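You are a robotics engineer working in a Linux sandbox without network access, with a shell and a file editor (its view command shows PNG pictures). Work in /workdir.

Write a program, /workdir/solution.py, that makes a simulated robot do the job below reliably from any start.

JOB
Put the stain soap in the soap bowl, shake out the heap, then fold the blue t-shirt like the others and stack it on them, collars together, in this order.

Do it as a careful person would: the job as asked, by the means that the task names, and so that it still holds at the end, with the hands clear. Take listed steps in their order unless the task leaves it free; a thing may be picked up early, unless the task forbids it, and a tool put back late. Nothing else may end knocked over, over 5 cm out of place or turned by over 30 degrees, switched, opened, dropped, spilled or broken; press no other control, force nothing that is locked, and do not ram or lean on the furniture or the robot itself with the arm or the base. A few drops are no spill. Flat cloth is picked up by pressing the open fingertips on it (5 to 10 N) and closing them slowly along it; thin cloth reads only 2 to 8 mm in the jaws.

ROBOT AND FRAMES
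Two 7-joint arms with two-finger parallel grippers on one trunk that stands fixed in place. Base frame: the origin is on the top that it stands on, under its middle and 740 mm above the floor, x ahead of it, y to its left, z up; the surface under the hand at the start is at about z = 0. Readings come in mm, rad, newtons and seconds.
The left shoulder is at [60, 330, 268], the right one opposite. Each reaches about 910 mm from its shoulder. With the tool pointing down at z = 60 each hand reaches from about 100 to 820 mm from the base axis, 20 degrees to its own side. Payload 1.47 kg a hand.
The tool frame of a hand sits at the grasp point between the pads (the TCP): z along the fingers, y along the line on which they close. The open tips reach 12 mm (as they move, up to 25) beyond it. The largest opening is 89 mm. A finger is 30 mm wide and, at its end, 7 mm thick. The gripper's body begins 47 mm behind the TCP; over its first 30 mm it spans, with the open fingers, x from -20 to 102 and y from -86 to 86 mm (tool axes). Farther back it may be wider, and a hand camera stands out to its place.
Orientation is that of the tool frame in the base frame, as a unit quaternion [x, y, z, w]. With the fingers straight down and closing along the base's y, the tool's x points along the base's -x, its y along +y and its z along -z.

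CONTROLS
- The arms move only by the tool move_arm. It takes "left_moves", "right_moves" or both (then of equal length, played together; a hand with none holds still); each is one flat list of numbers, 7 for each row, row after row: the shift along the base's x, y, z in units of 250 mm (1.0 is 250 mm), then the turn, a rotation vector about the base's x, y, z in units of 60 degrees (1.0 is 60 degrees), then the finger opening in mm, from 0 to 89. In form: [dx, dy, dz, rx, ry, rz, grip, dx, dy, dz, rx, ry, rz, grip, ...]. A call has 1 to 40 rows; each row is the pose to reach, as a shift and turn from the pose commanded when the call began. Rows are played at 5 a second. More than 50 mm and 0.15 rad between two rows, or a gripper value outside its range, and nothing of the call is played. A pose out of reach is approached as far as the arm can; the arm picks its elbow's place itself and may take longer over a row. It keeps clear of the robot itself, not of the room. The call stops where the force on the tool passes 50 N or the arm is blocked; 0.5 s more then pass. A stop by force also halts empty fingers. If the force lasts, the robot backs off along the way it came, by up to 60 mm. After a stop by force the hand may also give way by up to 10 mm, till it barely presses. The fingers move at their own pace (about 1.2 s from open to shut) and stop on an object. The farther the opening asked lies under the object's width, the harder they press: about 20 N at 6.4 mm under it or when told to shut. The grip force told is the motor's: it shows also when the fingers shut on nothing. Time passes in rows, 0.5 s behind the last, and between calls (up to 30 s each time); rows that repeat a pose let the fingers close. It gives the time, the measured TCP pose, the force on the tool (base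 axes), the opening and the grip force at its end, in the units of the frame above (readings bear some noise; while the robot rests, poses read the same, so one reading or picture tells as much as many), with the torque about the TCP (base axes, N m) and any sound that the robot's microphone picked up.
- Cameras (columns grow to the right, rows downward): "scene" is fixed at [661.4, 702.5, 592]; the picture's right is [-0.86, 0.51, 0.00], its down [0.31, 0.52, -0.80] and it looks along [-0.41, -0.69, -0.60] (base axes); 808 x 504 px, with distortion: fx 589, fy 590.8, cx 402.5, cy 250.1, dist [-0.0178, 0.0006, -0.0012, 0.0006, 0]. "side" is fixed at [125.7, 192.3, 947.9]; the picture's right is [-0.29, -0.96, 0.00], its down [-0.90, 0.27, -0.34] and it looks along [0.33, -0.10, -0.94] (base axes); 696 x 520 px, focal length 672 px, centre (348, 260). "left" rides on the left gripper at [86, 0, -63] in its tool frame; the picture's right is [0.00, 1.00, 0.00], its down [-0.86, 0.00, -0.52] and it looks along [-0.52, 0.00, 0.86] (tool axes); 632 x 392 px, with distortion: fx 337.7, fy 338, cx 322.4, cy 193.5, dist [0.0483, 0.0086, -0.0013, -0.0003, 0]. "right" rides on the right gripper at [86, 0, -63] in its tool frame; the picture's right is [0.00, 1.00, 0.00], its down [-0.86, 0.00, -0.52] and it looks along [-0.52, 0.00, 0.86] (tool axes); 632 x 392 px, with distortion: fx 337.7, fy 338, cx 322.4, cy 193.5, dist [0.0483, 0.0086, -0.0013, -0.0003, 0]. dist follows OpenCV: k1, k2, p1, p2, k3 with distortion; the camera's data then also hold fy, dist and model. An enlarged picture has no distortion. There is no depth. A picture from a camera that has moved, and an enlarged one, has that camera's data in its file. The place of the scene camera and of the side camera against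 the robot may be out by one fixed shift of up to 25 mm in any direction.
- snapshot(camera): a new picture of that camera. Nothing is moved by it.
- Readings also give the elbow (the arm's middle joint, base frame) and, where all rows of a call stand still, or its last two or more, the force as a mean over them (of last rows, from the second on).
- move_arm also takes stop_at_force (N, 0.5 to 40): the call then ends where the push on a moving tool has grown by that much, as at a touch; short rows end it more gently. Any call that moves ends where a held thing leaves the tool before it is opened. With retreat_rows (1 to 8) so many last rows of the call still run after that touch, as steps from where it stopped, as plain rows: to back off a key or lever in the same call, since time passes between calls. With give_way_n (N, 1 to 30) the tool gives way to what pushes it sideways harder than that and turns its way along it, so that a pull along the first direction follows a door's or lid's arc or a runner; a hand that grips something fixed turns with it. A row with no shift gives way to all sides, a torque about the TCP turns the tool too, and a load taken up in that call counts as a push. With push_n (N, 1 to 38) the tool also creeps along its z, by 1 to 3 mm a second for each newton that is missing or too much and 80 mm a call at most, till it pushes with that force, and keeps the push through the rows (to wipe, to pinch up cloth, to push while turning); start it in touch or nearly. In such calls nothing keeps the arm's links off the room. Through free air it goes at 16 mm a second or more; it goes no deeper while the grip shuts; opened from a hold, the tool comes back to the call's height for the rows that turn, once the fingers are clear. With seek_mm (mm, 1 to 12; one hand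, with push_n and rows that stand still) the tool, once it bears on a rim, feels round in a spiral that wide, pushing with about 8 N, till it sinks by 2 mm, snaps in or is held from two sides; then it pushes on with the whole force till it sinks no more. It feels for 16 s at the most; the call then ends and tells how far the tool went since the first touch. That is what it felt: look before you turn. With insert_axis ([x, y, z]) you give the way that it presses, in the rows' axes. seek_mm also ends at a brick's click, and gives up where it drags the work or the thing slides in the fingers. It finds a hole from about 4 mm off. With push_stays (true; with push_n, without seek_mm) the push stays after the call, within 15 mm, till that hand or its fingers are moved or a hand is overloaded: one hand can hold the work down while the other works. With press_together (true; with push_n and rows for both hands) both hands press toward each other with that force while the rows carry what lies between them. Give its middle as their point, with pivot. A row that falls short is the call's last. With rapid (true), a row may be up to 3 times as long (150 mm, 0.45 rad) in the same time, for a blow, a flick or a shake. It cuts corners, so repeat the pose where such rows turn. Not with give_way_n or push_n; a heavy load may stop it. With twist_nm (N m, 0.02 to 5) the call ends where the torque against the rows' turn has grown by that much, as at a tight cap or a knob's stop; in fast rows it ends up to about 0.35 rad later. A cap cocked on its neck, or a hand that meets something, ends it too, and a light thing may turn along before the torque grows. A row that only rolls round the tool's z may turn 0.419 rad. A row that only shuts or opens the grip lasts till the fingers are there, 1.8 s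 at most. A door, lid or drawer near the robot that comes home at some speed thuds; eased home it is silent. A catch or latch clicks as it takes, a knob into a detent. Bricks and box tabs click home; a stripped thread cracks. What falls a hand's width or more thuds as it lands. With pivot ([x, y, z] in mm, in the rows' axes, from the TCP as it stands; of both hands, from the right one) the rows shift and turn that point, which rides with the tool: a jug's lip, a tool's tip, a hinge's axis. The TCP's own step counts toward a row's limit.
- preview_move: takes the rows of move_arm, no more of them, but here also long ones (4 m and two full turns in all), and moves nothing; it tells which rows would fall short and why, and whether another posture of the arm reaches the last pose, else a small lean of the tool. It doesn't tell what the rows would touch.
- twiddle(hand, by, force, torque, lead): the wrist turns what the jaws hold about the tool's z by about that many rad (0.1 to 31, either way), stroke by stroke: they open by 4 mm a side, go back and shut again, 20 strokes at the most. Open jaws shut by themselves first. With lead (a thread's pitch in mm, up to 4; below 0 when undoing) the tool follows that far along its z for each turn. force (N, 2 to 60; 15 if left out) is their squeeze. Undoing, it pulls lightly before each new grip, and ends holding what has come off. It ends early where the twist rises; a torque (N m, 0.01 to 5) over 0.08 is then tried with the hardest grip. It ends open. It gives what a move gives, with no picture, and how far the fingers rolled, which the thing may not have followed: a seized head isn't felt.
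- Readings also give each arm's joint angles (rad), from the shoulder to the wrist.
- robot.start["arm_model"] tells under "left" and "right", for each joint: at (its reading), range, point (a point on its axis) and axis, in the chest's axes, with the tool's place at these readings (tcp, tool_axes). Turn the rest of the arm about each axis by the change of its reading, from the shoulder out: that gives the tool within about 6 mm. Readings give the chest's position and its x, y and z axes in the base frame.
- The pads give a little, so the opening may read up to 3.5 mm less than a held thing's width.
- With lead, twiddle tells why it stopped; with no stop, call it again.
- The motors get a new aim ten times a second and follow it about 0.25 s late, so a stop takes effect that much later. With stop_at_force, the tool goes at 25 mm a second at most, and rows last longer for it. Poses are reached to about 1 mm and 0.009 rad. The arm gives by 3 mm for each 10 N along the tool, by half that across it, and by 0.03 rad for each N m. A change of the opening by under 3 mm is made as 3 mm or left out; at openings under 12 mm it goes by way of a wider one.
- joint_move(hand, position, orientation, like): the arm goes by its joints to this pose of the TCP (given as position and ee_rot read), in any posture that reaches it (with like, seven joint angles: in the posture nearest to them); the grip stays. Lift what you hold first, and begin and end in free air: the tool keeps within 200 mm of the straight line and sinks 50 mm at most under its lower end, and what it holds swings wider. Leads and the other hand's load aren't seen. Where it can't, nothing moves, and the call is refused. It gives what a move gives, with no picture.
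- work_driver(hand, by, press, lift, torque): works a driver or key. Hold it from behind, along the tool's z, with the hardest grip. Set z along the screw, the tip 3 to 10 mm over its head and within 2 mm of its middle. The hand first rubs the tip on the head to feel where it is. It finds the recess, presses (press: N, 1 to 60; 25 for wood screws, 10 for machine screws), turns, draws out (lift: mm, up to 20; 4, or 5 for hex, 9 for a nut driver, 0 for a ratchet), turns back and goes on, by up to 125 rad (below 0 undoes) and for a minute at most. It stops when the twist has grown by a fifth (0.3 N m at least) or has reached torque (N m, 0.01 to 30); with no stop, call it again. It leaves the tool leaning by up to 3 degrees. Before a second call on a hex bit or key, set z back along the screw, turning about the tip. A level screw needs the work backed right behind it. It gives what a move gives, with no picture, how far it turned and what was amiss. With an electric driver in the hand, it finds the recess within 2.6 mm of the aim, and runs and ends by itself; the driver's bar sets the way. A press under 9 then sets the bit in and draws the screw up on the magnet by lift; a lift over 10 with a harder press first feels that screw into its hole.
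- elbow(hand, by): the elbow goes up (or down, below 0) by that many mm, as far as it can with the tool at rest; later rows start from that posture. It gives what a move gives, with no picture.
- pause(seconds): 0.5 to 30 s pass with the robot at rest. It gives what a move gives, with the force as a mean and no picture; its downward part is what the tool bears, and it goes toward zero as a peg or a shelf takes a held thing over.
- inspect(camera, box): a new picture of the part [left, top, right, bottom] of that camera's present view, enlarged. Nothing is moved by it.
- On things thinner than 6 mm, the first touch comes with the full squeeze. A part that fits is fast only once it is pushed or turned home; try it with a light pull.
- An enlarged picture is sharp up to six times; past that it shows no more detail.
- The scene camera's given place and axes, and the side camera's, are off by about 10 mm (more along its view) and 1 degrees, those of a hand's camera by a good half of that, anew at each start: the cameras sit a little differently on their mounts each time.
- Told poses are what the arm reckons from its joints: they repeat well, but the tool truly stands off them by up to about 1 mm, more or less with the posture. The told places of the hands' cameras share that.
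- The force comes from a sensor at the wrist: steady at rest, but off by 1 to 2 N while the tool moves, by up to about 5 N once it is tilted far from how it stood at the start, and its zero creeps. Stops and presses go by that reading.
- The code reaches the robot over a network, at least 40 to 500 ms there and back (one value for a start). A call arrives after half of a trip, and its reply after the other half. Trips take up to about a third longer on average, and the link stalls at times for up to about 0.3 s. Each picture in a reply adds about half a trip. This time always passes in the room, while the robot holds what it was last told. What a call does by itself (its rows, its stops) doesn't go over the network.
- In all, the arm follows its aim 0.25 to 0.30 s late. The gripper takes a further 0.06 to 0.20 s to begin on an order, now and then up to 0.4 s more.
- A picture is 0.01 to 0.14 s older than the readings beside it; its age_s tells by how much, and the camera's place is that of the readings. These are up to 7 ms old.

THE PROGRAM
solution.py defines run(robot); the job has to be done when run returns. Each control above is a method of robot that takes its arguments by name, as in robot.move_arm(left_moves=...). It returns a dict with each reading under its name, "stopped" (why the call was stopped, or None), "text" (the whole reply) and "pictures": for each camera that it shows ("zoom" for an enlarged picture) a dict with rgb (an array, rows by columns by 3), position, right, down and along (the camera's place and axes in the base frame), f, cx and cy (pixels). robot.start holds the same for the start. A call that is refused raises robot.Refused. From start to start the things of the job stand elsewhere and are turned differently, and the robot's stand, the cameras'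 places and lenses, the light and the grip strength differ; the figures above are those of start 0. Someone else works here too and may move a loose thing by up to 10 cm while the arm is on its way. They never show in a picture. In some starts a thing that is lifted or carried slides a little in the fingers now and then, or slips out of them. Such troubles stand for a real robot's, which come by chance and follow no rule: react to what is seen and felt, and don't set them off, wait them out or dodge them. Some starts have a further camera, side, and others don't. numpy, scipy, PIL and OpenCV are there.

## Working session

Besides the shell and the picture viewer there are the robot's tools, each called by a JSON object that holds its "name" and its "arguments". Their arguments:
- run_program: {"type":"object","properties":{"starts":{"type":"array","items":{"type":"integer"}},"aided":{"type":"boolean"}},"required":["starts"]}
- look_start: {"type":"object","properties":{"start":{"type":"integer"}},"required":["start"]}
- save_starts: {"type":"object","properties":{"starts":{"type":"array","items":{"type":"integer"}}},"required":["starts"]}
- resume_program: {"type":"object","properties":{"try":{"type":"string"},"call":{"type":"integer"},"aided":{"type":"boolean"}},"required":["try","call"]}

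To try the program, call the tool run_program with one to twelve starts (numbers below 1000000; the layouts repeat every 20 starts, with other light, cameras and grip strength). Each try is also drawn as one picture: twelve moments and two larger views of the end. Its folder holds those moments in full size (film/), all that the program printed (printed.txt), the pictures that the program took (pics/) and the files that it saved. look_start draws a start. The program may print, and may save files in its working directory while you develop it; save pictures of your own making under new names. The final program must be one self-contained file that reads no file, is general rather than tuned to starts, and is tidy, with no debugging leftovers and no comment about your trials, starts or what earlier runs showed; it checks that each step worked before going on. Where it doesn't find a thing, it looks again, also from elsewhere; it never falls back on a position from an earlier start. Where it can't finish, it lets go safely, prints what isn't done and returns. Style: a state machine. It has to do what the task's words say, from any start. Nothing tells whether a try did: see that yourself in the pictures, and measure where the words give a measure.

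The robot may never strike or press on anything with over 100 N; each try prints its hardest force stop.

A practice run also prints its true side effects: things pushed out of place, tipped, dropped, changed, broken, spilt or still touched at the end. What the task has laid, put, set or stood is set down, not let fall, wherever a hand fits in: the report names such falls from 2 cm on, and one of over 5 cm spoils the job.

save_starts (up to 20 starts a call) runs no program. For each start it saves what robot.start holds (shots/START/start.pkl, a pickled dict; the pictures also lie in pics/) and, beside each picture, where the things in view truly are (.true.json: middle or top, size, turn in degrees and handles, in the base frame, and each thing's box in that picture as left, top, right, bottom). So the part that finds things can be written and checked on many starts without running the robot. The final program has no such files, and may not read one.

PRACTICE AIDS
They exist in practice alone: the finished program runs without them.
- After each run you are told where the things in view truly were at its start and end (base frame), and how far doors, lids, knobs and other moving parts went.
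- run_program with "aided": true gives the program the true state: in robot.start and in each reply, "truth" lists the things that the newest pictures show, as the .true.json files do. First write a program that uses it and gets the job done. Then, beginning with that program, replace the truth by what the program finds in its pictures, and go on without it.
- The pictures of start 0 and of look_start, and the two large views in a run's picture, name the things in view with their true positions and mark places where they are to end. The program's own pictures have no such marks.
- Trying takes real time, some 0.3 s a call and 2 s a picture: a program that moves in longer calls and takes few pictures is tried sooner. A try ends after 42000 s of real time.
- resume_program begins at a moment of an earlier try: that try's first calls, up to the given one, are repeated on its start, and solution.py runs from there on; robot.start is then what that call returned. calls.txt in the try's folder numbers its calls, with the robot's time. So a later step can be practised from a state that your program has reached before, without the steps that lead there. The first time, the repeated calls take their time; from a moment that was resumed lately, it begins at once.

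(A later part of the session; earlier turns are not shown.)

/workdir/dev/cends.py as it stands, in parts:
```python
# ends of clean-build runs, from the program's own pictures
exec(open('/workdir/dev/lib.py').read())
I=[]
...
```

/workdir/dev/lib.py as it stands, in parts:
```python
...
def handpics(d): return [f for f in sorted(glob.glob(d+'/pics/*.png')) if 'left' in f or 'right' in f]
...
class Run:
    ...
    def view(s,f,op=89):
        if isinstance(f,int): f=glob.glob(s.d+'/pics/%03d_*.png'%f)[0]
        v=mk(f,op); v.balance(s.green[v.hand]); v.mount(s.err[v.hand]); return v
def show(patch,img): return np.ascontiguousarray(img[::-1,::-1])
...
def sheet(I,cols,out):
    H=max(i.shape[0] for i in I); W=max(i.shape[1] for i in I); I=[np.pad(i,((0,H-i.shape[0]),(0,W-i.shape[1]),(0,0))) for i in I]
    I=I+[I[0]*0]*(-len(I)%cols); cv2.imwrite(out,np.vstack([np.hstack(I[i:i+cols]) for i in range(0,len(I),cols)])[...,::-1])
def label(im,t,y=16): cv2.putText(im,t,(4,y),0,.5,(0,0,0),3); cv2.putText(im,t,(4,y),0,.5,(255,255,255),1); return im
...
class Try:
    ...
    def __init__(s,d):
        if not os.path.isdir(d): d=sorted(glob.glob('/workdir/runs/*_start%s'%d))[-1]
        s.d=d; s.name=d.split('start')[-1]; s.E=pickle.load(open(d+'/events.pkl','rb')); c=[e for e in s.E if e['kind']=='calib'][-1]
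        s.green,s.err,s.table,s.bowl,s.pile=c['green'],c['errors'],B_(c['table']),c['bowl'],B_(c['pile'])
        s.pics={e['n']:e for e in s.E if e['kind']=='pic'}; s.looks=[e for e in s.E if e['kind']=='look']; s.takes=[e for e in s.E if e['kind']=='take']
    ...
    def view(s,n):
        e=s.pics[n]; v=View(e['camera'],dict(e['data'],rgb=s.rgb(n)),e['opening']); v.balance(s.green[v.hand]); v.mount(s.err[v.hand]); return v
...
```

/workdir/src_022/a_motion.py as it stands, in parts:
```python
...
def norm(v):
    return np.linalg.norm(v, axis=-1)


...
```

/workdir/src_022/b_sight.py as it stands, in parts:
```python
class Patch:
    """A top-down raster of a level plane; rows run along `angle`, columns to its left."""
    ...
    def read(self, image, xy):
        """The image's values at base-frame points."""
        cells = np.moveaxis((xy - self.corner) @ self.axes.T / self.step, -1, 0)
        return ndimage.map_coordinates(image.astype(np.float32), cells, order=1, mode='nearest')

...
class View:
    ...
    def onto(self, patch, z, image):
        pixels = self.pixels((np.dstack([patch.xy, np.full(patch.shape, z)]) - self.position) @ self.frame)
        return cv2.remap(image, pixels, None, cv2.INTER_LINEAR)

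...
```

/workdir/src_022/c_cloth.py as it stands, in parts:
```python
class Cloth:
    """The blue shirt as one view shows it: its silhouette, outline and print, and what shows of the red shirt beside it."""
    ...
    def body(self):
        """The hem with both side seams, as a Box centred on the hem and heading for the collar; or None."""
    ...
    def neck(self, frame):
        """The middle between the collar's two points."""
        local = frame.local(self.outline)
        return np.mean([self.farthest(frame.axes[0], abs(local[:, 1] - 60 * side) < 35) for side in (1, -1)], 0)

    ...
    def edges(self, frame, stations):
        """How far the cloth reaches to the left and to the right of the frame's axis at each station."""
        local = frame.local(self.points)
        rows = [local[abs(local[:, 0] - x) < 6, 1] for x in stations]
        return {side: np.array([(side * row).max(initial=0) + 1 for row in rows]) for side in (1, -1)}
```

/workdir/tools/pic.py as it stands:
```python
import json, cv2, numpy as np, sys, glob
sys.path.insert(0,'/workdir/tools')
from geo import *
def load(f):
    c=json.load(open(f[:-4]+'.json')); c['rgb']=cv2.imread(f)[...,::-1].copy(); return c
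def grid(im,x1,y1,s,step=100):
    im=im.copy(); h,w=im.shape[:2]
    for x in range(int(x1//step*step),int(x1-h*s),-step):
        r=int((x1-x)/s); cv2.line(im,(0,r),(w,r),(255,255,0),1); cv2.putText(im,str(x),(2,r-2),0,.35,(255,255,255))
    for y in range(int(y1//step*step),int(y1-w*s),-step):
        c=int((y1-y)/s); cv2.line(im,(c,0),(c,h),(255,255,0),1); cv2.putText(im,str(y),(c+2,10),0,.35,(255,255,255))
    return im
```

View /workdir/view/a.png

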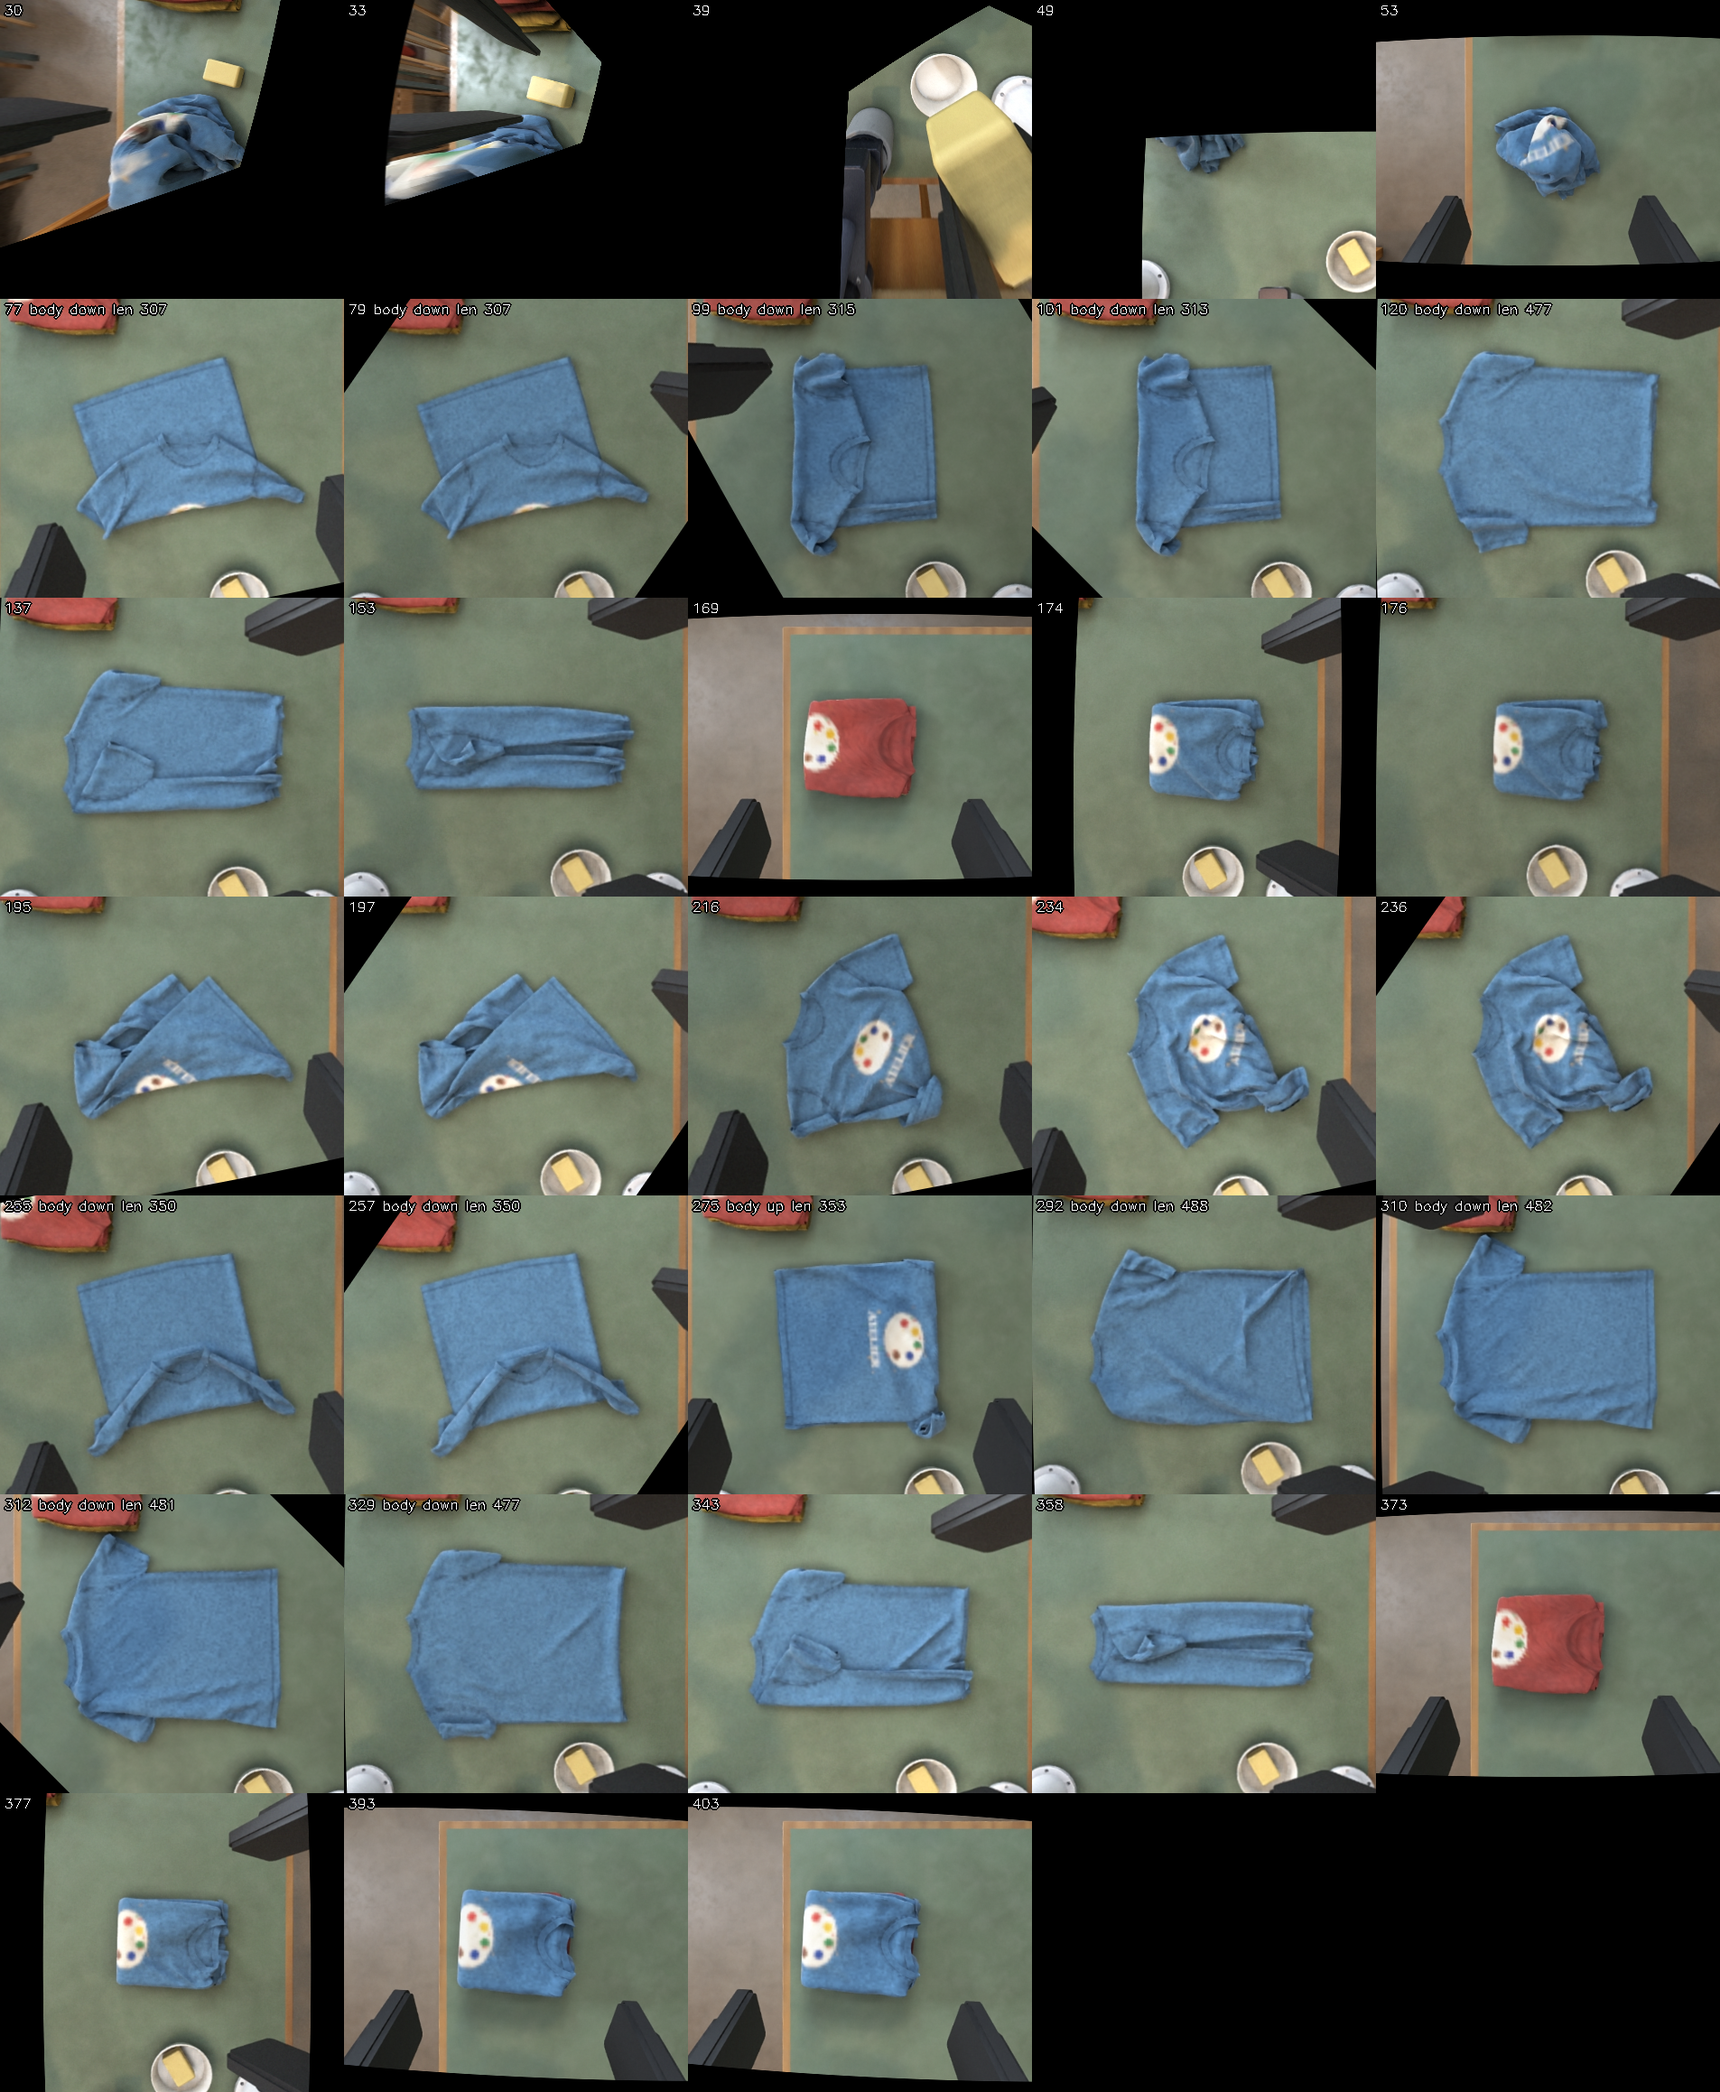

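View /workdir/runs/022_start463/film.png

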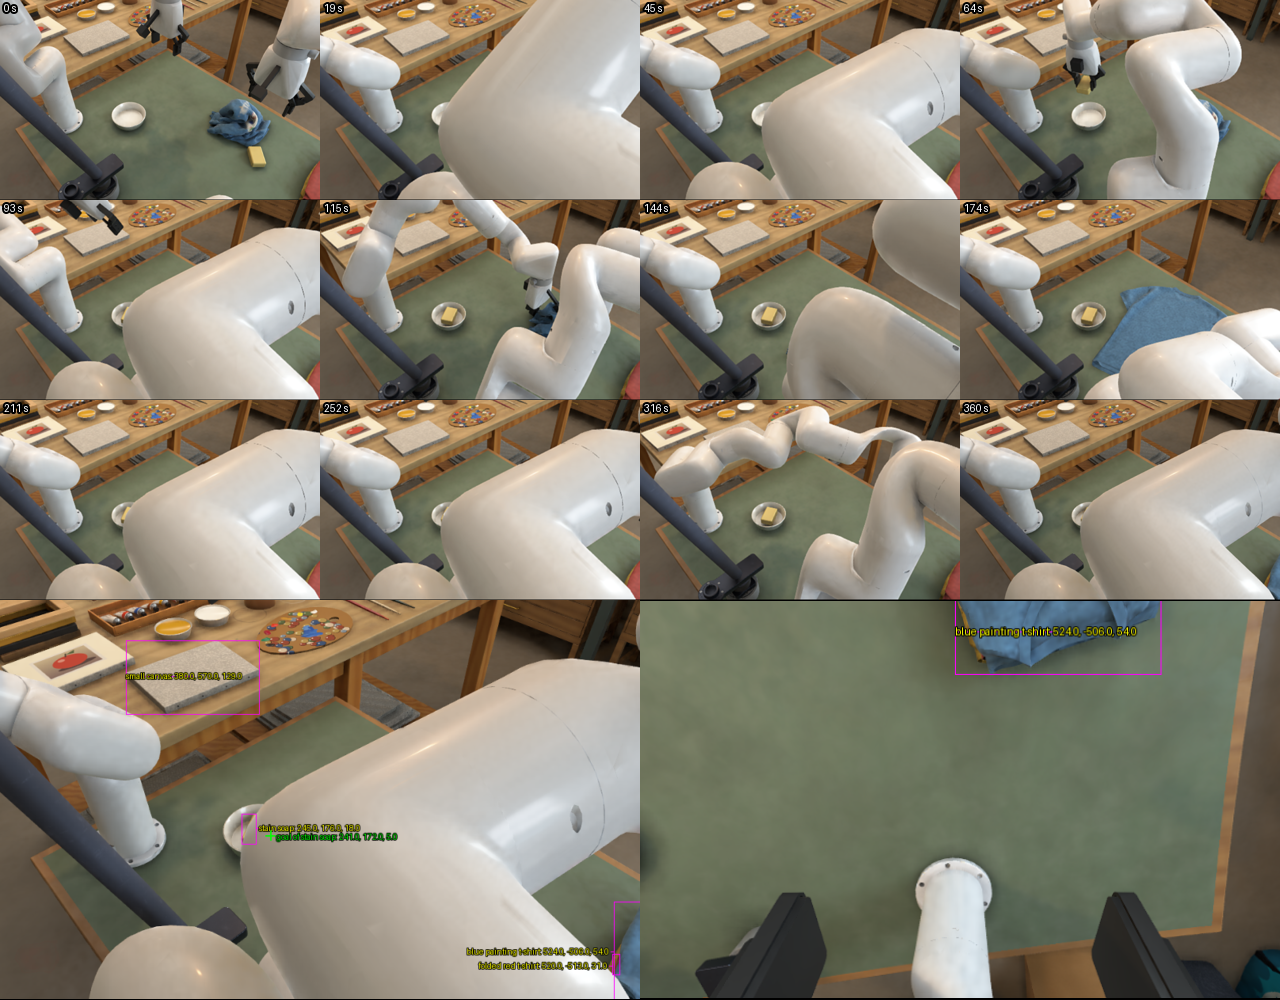

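{"name": "run_program", "arguments": {"starts": [465,470,471,475,476,477,478,479,481,482,483,492], "aided": false}}

```text
start 465: the program ran to its end; ended at 444 s after 190 calls; force stops 0; side effects: none; picture: runs/023_start465/film.png
truly, at the start (base frame, mm): stain soap middle [449.0, -253.0, 13.0], turned 117.0 degrees; bowl top [249.0, 212.0, 5.0], turned -178.0 degrees; blue painting t-shirt middle [508.0, -43.0, 35.0], its own corners (two of the hem, then the upper outer ends) [[586.0, -60.0, 2.0], [509.0, -66.0, 1.0], [507.0, 57.0, 1.0], [555.0, -125.0, 3.0]], the middle of its top edge [425.0, 24.0, 2.0], 17% lying open; soap bowl middle [249.0, 212.0, 18.0], turned -178.0 degrees; folded red t-shirt middle [491.0, -531.0, 31.0], turned 114.0 degrees; folded yellow t-shirt middle [483.0, -530.0, 10.0], turned 112.0 degrees
truly, at the end (base frame, mm): stain soap middle [254.0, 209.0, 18.0], turned 161.0 degrees; bowl top [249.0, 212.0, 5.0], turned -178.0 degrees; blue painting t-shirt middle [499.0, -524.0, 53.0], its own corners (two of the hem, then the upper outer ends) [[398.0, -573.0, 43.0], [377.0, -552.0, 51.0], [505.0, -553.0, 55.0], [540.0, -502.0, 47.0]], the middle of its top edge [389.0, -566.0, 55.0], 26% lying open; small canvas middle [380.0, 570.0, 129.0], turned -3.0 degrees; folded red t-shirt middle [491.0, -531.0, 31.0], turned 114.0 degrees; soap bowl middle [249.0, 212.0, 18.0], turned -178.0 degrees; folded yellow t-shirt middle [483.0, -530.0, 10.0], turned 112.0 degrees

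start 470: the program ran to its end; ended at 335 s after 146 calls; force stops 0; side effects: none; picture: runs/023_start470/film.png
truly, at the start (base frame, mm): stain soap middle [500.0, -140.0, 13.0], turned 157.0 degrees; bowl top [217.0, 288.0, 5.0], turned -156.0 degrees; blue painting t-shirt middle [549.0, 61.0, 35.0], its own corners (two of the hem, then the upper outer ends) [[628.0, 41.0, 2.0], [549.0, 38.0, 1.0], [553.0, 162.0, 1.0], [594.0, -22.0, 3.0]], the middle of its top edge [469.0, 131.0, 2.0], 17% lying open; folded red t-shirt middle [486.0, -386.0, 31.0], turned 98.0 degrees; folded yellow t-shirt middle [476.0, -389.0, 10.0], turned 96.0 degrees; soap bowl middle [217.0, 288.0, 18.0], turned -156.0 degrees
truly, at the end (base frame, mm): stain soap middle [217.0, 289.0, 18.0], turned 22.0 degrees; bowl top [217.0, 288.0, 5.0], turned -156.0 degrees; blue painting t-shirt middle [497.0, -386.0, 53.0], its own corners (two of the hem, then the upper outer ends) [[383.0, -420.0, 55.0], [375.0, -380.0, 51.0], [511.0, -409.0, 48.0], [568.0, -477.0, 49.0]], the middle of its top edge [376.0, -383.0, 54.0], 27% lying open; small canvas middle [380.0, 670.0, 129.0], turned -3.0 degrees; folded red t-shirt middle [486.0, -386.0, 31.0], turned 98.0 degrees; soap bowl middle [217.0, 288.0, 18.0], turned -156.0 degrees; folded yellow t-shirt middle [476.0, -389.0, 10.0], turned 96.0 degrees

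start 471: the program ran to its end; ended at 349 s after 147 calls; force stops 0; side effects: none; picture: runs/023_start471/film.png
truly, at the start (base frame, mm): stain soap middle [499.0, -306.0, 13.0], turned -162.0 degrees; bowl top [263.0, 270.0, 5.0], turned -171.0 degrees; blue painting t-shirt middle [486.0, -85.0, 35.0], its own corners (two of the hem, then the upper outer ends) [[561.0, -114.0, 2.0], [483.0, -108.0, 1.0], [500.0, 14.0, 1.0], [521.0, -173.0, 3.0]], the middle of its top edge [414.0, -7.0, 2.0], 18% lying open; folded red t-shirt middle [513.0, -505.0, 31.0], turned 102.0 degrees; folded yellow t-shirt middle [503.0, -508.0, 10.0], turned 101.0 degrees; soap bowl middle [263.0, 270.0, 18.0], turned -171.0 degrees
truly, at the end (base frame, mm): stain soap middle [269.0, 266.0, 18.0], turned 153.0 degrees; bowl top [263.0, 270.0, 5.0], turned -171.0 degrees; blue painting t-shirt middle [524.0, -501.0, 54.0], its own corners (two of the hem, then the upper outer ends) [[405.0, -550.0, 57.0], [398.0, -500.0, 56.0], [500.0, -492.0, 57.0], [573.0, -507.0, 49.0]], the middle of its top edge [413.0, -523.0, 61.0], 26% lying open; small canvas middle [380.0, 570.0, 129.0], turned -3.0 degrees; soap bowl middle [263.0, 270.0, 18.0], turned -171.0 degrees; folded red t-shirt middle [513.0, -505.0, 31.0], turned 102.0 degrees; folded yellow t-shirt middle [503.0, -508.0, 10.0], turned 101.0 degrees

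start 475: the program ran to its end; ended at 357 s after 151 calls; force stops 0; side effects: none; picture: runs/023_start475/film.png
truly, at the start (base frame, mm): stain soap middle [501.0, -285.0, 13.0], turned -142.0 degrees; bowl top [159.0, 183.0, 5.0], turned 176.0 degrees; blue painting t-shirt middle [523.0, -45.0, 35.0], its own corners (two of the hem, then the upper outer ends) [[602.0, -30.0, 2.0], [533.0, -66.0, 1.0], [483.0, 46.0, 1.0], [599.0, -101.0, 3.0]], the middle of its top edge [421.0, -17.0, 2.0], 17% lying open; soap bowl middle [159.0, 183.0, 18.0], turned 176.0 degrees
truly, at the end (base frame, mm): stain soap middle [165.0, 175.0, 18.0], turned 127.0 degrees; bowl top [159.0, 183.0, 5.0], turned 176.0 degrees; blue painting t-shirt middle [515.0, -483.0, 53.0], its own corners (two of the hem, then the upper outer ends) [[399.0, -534.0, 60.0], [375.0, -474.0, 48.0], [520.0, -441.0, 51.0], [586.0, -513.0, 50.0]], the middle of its top edge [407.0, -502.0, 53.0], 28% lying open; small canvas middle [380.0, 570.0, 129.0], turned -3.0 degrees; folded red t-shirt middle [509.0, -480.0, 31.0], turned 106.0 degrees; folded yellow t-shirt middle [500.0, -484.0, 10.0], turned 104.0 degrees

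start 476: the program ran to its end; ended at 348 s after 148 calls; force stops 0; side effects: none; picture: runs/023_start476/film.png
truly, at the start (base frame, mm): stain soap middle [450.0, 75.0, 13.0], turned -128.0 degrees; bowl top [236.0, 541.0, 5.0], turned -158.0 degrees; blue painting t-shirt middle [570.0, 269.0, 35.0], its own corners (two of the hem, then the upper outer ends) [[650.0, 278.0, 2.0], [578.0, 248.0, 1.0], [538.0, 364.0, 1.0], [642.0, 207.0, 3.0]], the middle of its top edge [470.0, 306.0, 2.0], 17% lying open; soap bowl middle [236.0, 541.0, 18.0], turned -158.0 degrees; folded red t-shirt middle [509.0, -200.0, 31.0], turned 70.0 degrees; folded yellow t-shirt middle [504.0, -193.0, 10.0], turned 69.0 degrees; small canvas middle [380.0, 870.0, 129.0], turned -3.0 degrees
truly, at the end (base frame, mm): stain soap middle [238.0, 543.0, 18.0], turned -128.0 degrees; bowl top [236.0, 541.0, 5.0], turned -158.0 degrees; blue painting t-shirt middle [515.0, -199.0, 53.0], its own corners (two of the hem, then the upper outer ends) [[399.0, -176.0, 47.0], [431.0, -126.0, 51.0], [499.0, -225.0, 63.0], [530.0, -255.0, 52.0]], the middle of its top edge [405.0, -158.0, 47.0], 27% lying open; soap bowl middle [236.0, 541.0, 18.0], turned -158.0 degrees

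start 477: the program ran to its end; ended at 350 s after 150 calls; force stops 0; side effects: none; picture: runs/023_start477/film.png
truly, at the start (base frame, mm): stain soap middle [486.0, -161.0, 13.0], turned -64.0 degrees; bowl top [224.0, 367.0, 5.0], turned 163.0 degrees; blue painting t-shirt middle [485.0, 17.0, 35.0], its own corners (two of the hem, then the upper outer ends) [[561.0, -9.0, 2.0], [483.0, -6.0, 1.0], [497.0, 117.0, 1.0], [522.0, -70.0, 3.0]], the middle of its top edge [411.0, 94.0, 2.0], 17% lying open; soap bowl middle [224.0, 367.0, 18.0], turned 163.0 degrees
truly, at the end (base frame, mm): stain soap middle [229.0, 372.0, 18.0], turned -154.0 degrees; bowl top [224.0, 367.0, 5.0], turned 163.0 degrees; blue painting t-shirt middle [519.0, -374.0, 53.0], its own corners (two of the hem, then the upper outer ends) [[393.0, -353.0, 57.0], [404.0, -329.0, 59.0], [532.0, -390.0, 61.0], [555.0, -457.0, 51.0]], the middle of its top edge [412.0, -343.0, 61.0], 27% lying open; small canvas middle [380.0, 670.0, 129.0], turned -3.0 degrees; soap bowl middle [224.0, 367.0, 18.0], turned 163.0 degrees; folded red t-shirt middle [511.0, -370.0, 31.0], turned 75.0 degrees; folded yellow t-shirt middle [505.0, -359.0, 10.0], turned 74.0 degrees

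start 478: the program ran to its end; ended at 365 s after 165 calls; force stops 0; side effects: none; picture: runs/023_start478/film.png
truly, at the start (base frame, mm): stain soap middle [431.0, 25.0, 13.0], turned 123.0 degrees; bowl top [207.0, 482.0, 5.0], turned 173.0 degrees; blue painting t-shirt middle [464.0, 207.0, 35.0], its own corners (two of the hem, then the upper outer ends) [[542.0, 226.0, 2.0], [474.0, 186.0, 1.0], [419.0, 297.0, 1.0], [542.0, 154.0, 3.0]], the middle of its top edge [360.0, 230.0, 2.0], 17% lying open; soap bowl middle [207.0, 482.0, 18.0], turned 173.0 degrees; small canvas middle [330.0, 820.0, 129.0], turned -3.0 degrees; folded red t-shirt middle [448.0, -241.0, 31.0], turned 119.0 degrees; folded yellow t-shirt middle [440.0, -241.0, 10.0], turned 118.0 degrees; palette middle [670.0, 820.0, 123.0], turned 5.0 degrees
truly, at the end (base frame, mm): stain soap middle [208.0, 482.0, 18.0], turned 168.0 degrees; bowl top [207.0, 482.0, 5.0], turned 173.0 degrees; blue painting t-shirt middle [459.0, -243.0, 54.0], its own corners (two of the hem, then the upper outer ends) [[361.0, -293.0, 59.0], [333.0, -259.0, 59.0], [460.0, -223.0, 46.0], [493.0, -231.0, 47.0]], the middle of its top edge [349.0, -284.0, 60.0], 27% lying open; folded red t-shirt middle [448.0, -241.0, 31.0], turned 119.0 degrees; soap bowl middle [207.0, 482.0, 18.0], turned 173.0 degrees; folded yellow t-shirt middle [440.0, -241.0, 10.0], turned 118.0 degrees

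start 479: the program ran to its end; ended at 371 s after 148 calls; force stops 0; side effects: none; picture: runs/023_start479/film.png
truly, at the start (base frame, mm): stain soap middle [493.0, -156.0, 13.0], turned 89.0 degrees; bowl top [220.0, 365.0, 5.0], turned -169.0 degrees; blue painting t-shirt middle [496.0, 17.0, 35.0], its own corners (two of the hem, then the upper outer ends) [[576.0, 25.0, 2.0], [504.0, -4.0, 1.0], [465.0, 113.0, 1.0], [566.0, -46.0, 3.0]], the middle of its top edge [397.0, 56.0, 2.0], 17% lying open; soap bowl middle [220.0, 365.0, 18.0], turned -169.0 degrees; folded red t-shirt middle [509.0, -409.0, 31.0], turned 77.0 degrees; folded yellow t-shirt middle [503.0, -397.0, 10.0], turned 76.0 degrees
truly, at the end (base frame, mm): stain soap middle [221.0, 366.0, 18.0], turned 45.0 degrees; bowl top [220.0, 365.0, 5.0], turned -169.0 degrees; blue painting t-shirt middle [513.0, -414.0, 54.0], its own corners (two of the hem, then the upper outer ends) [[405.0, -388.0, 56.0], [402.0, -353.0, 51.0], [516.0, -433.0, 62.0], [537.0, -424.0, 46.0]], the middle of its top edge [396.0, -372.0, 50.0], 26% lying open; small canvas middle [380.0, 670.0, 129.0], turned -3.0 degrees; soap bowl middle [220.0, 365.0, 18.0], turned -169.0 degrees; folded red t-shirt middle [509.0, -409.0, 31.0], turned 77.0 degrees; folded yellow t-shirt middle [503.0, -397.0, 10.0], turned 76.0 degrees

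start 481: the program ran to its end; ended at 927 s after 392 calls; force stops 0; side effects: none; picture: runs/023_start481/film.png
truly, at the start (base frame, mm): stain soap middle [472.0, 70.0, 13.0], turned -159.0 degrees; bowl top [180.0, 511.0, 5.0], turned 169.0 degrees; blue painting t-shirt middle [523.0, 277.0, 35.0], its own corners (two of the hem, then the upper outer ends) [[601.0, 297.0, 2.0], [534.0, 257.0, 1.0], [478.0, 367.0, 1.0], [602.0, 226.0, 3.0]], the middle of its top edge [419.0, 300.0, 2.0], 17% lying open; folded red t-shirt middle [523.0, -167.0, 31.0], turned 88.0 degrees; folded yellow t-shirt middle [517.0, -161.0, 10.0], turned 87.0 degrees; soap bowl middle [180.0, 511.0, 18.0], turned 169.0 degrees
truly, at the end (base frame, mm): stain soap middle [177.0, 511.0, 18.0], turned 67.0 degrees; bowl top [180.0, 511.0, 5.0], turned 169.0 degrees; blue painting t-shirt middle [530.0, -163.0, 53.0], its own corners (two of the hem, then the upper outer ends) [[411.0, -170.0, 54.0], [416.0, -121.0, 54.0], [564.0, -133.0, 53.0], [564.0, -212.0, 50.0]], the middle of its top edge [403.0, -172.0, 55.0], 28% lying open; soap bowl middle [180.0, 511.0, 18.0], turned 169.0 degrees

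start 482: the program ran to its end; ended at 984 s after 400 calls; force stops 1, the hardest at 50 N; side effects: none; picture: runs/023_start482/film.png
truly, at the start (base frame, mm): stain soap middle [559.0, 149.0, 13.0], turned -105.0 degrees; bowl top [119.0, -149.0, 5.0], turned -53.0 degrees; blue painting t-shirt middle [422.0, 212.0, 35.0], its own corners (two of the hem, then the upper outer ends) [[412.0, 292.0, 2.0], [443.0, 221.0, 1.0], [327.0, 179.0, 1.0], [483.0, 284.0, 3.0]], the middle of its top edge [386.0, 112.0, 2.0], 17% lying open
truly, at the end (base frame, mm): stain soap middle [127.0, -145.0, 18.0], turned 31.0 degrees; bowl top [119.0, -149.0, 5.0], turned -53.0 degrees; blue painting t-shirt middle [437.0, -30.0, 8.0], its own corners (two of the hem, then the upper outer ends) [[694.0, -139.0, 2.0], [558.0, 165.0, 19.0], [252.0, 148.0, 5.0], [348.0, -287.0, 13.0]], the middle of its top edge [447.0, -28.0, 35.0], 66% lying open
Trouble in shake_out: stopped in row 10 (right hand): the held thing left the tool; the commanded pose is now the measured one
Trouble in shake_out: stopped in row 10 (right hand): the held thing left the tool; the commanded pose is now the measured one
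Not done: the blue shirt is not neatly on the pile

start 483: the program ran to its end; ended at 361 s after 147 calls; force stops 0; side effects: none; picture: runs/023_start483/film.png
truly, at the start (base frame, mm): stain soap middle [445.0, -253.0, 13.0], turned -134.0 degrees; bowl top [241.0, 172.0, 5.0], turned 150.0 degrees; blue painting t-shirt middle [516.0, -133.0, 35.0], its own corners (two of the hem, then the upper outer ends) [[597.0, -136.0, 2.0], [521.0, -155.0, 1.0], [499.0, -34.0, 1.0], [578.0, -205.0, 3.0]], the middle of its top edge [423.0, -81.0, 2.0], 17% lying open; soap bowl middle [241.0, 172.0, 18.0], turned 150.0 degrees; folded red t-shirt middle [520.0, -513.0, 31.0], turned 97.0 degrees; folded yellow t-shirt middle [510.0, -514.0, 10.0], turned 96.0 degrees
truly, at the end (base frame, mm): stain soap middle [246.0, 174.0, 18.0], turned -135.0 degrees; bowl top [241.0, 172.0, 5.0], turned 150.0 degrees; blue painting t-shirt middle [529.0, -502.0, 54.0], its own corners (two of the hem, then the upper outer ends) [[406.0, -544.0, 47.0], [400.0, -499.0, 52.0], [565.0, -524.0, 55.0], [541.0, -495.0, 47.0]], the middle of its top edge [413.0, -509.0, 56.0], 25% lying open; small canvas middle [380.0, 570.0, 129.0], turned -3.0 degrees; folded red t-shirt middle [520.0, -513.0, 31.0], turned 97.0 degrees

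start 492: the program ran to its end; ended at 971 s after 393 calls; force stops 0; side effects: none; picture: runs/023_start492/film.png
truly, at the start (base frame, mm): stain soap middle [586.0, 172.0, 13.0], turned -96.0 degrees; bowl top [125.0, -153.0, 5.0], turned -119.0 degrees; blue painting t-shirt middle [410.0, 200.0, 35.0], its own corners (two of the hem, then the upper outer ends) [[419.0, 280.0, 2.0], [433.0, 203.0, 1.0], [310.0, 190.0, 1.0], [486.0, 255.0, 3.0]], the middle of its top edge [351.0, 111.0, 2.0], 17% lying open
truly, at the end (base frame, mm): stain soap middle [129.0, -153.0, 18.0], turned -6.0 degrees; bowl top [125.0, -153.0, 5.0], turned -119.0 degrees; blue painting t-shirt middle [424.0, -7.0, 7.0], its own corners (two of the hem, then the upper outer ends) [[348.0, -286.0, 2.0], [629.0, -191.0, 2.0], [577.0, 190.0, 3.0], [383.0, 81.0, 4.0]], the middle of its top edge [291.0, 167.0, 2.0], 72% lying open
Not done: the blue shirt is not neatly on the pile
```

```bash
cd /workdir; cat > dev/cseq.py <<'E'
exec(open('/workdir/dev/lib.py').read())
d=glob.glob('/workdir/runs/*_start%s'%sys.argv[1])[-1]; R=Run(d,slice(2,12)); I=[]; lo,hi=(map(int,sys.argv[2:4]) if sys.argv[2:] else (50,999)); last=None
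for f in handpics(d)[12:]:
    n=int(os.path.basename(f)[:3])
    if not lo<=n<=hi: continue
    v=R.view(f); t='%d'%n
    try:
        c=Cloth(v,R.table,4); q=Patch(c.centre,(320,340),2.2); b=c.body()
        if b: t+=' %s %.0f'%('up' if b.face_up else 'down',norm(c.neck(b)-b.centre)); e=c.edges(b,(60,140,220)); t+=' w%d a%d'%((e[1]+e[-1]).min(),b.angle)
    except Exception as e: continue
    if last and n-last<6: I.pop()
    last=n; I.append(label(show(q,v.onto(q,4,v.rgb)),t))
sheet(I,6,'/workdir/view/%s.png'%os.environ.get('O','a'))
E
O=a python dev/cseq.py 482 & O=b python dev/cseq.py 492; wait; O=c python dev/cseq.py 481; mkdir -p keep; for s in 481 482 492; do cp -r runs/023_start$s keep/; done; cp -r runs/022_start462 runs/022_start472 keep/
```

```text
(no output)
```

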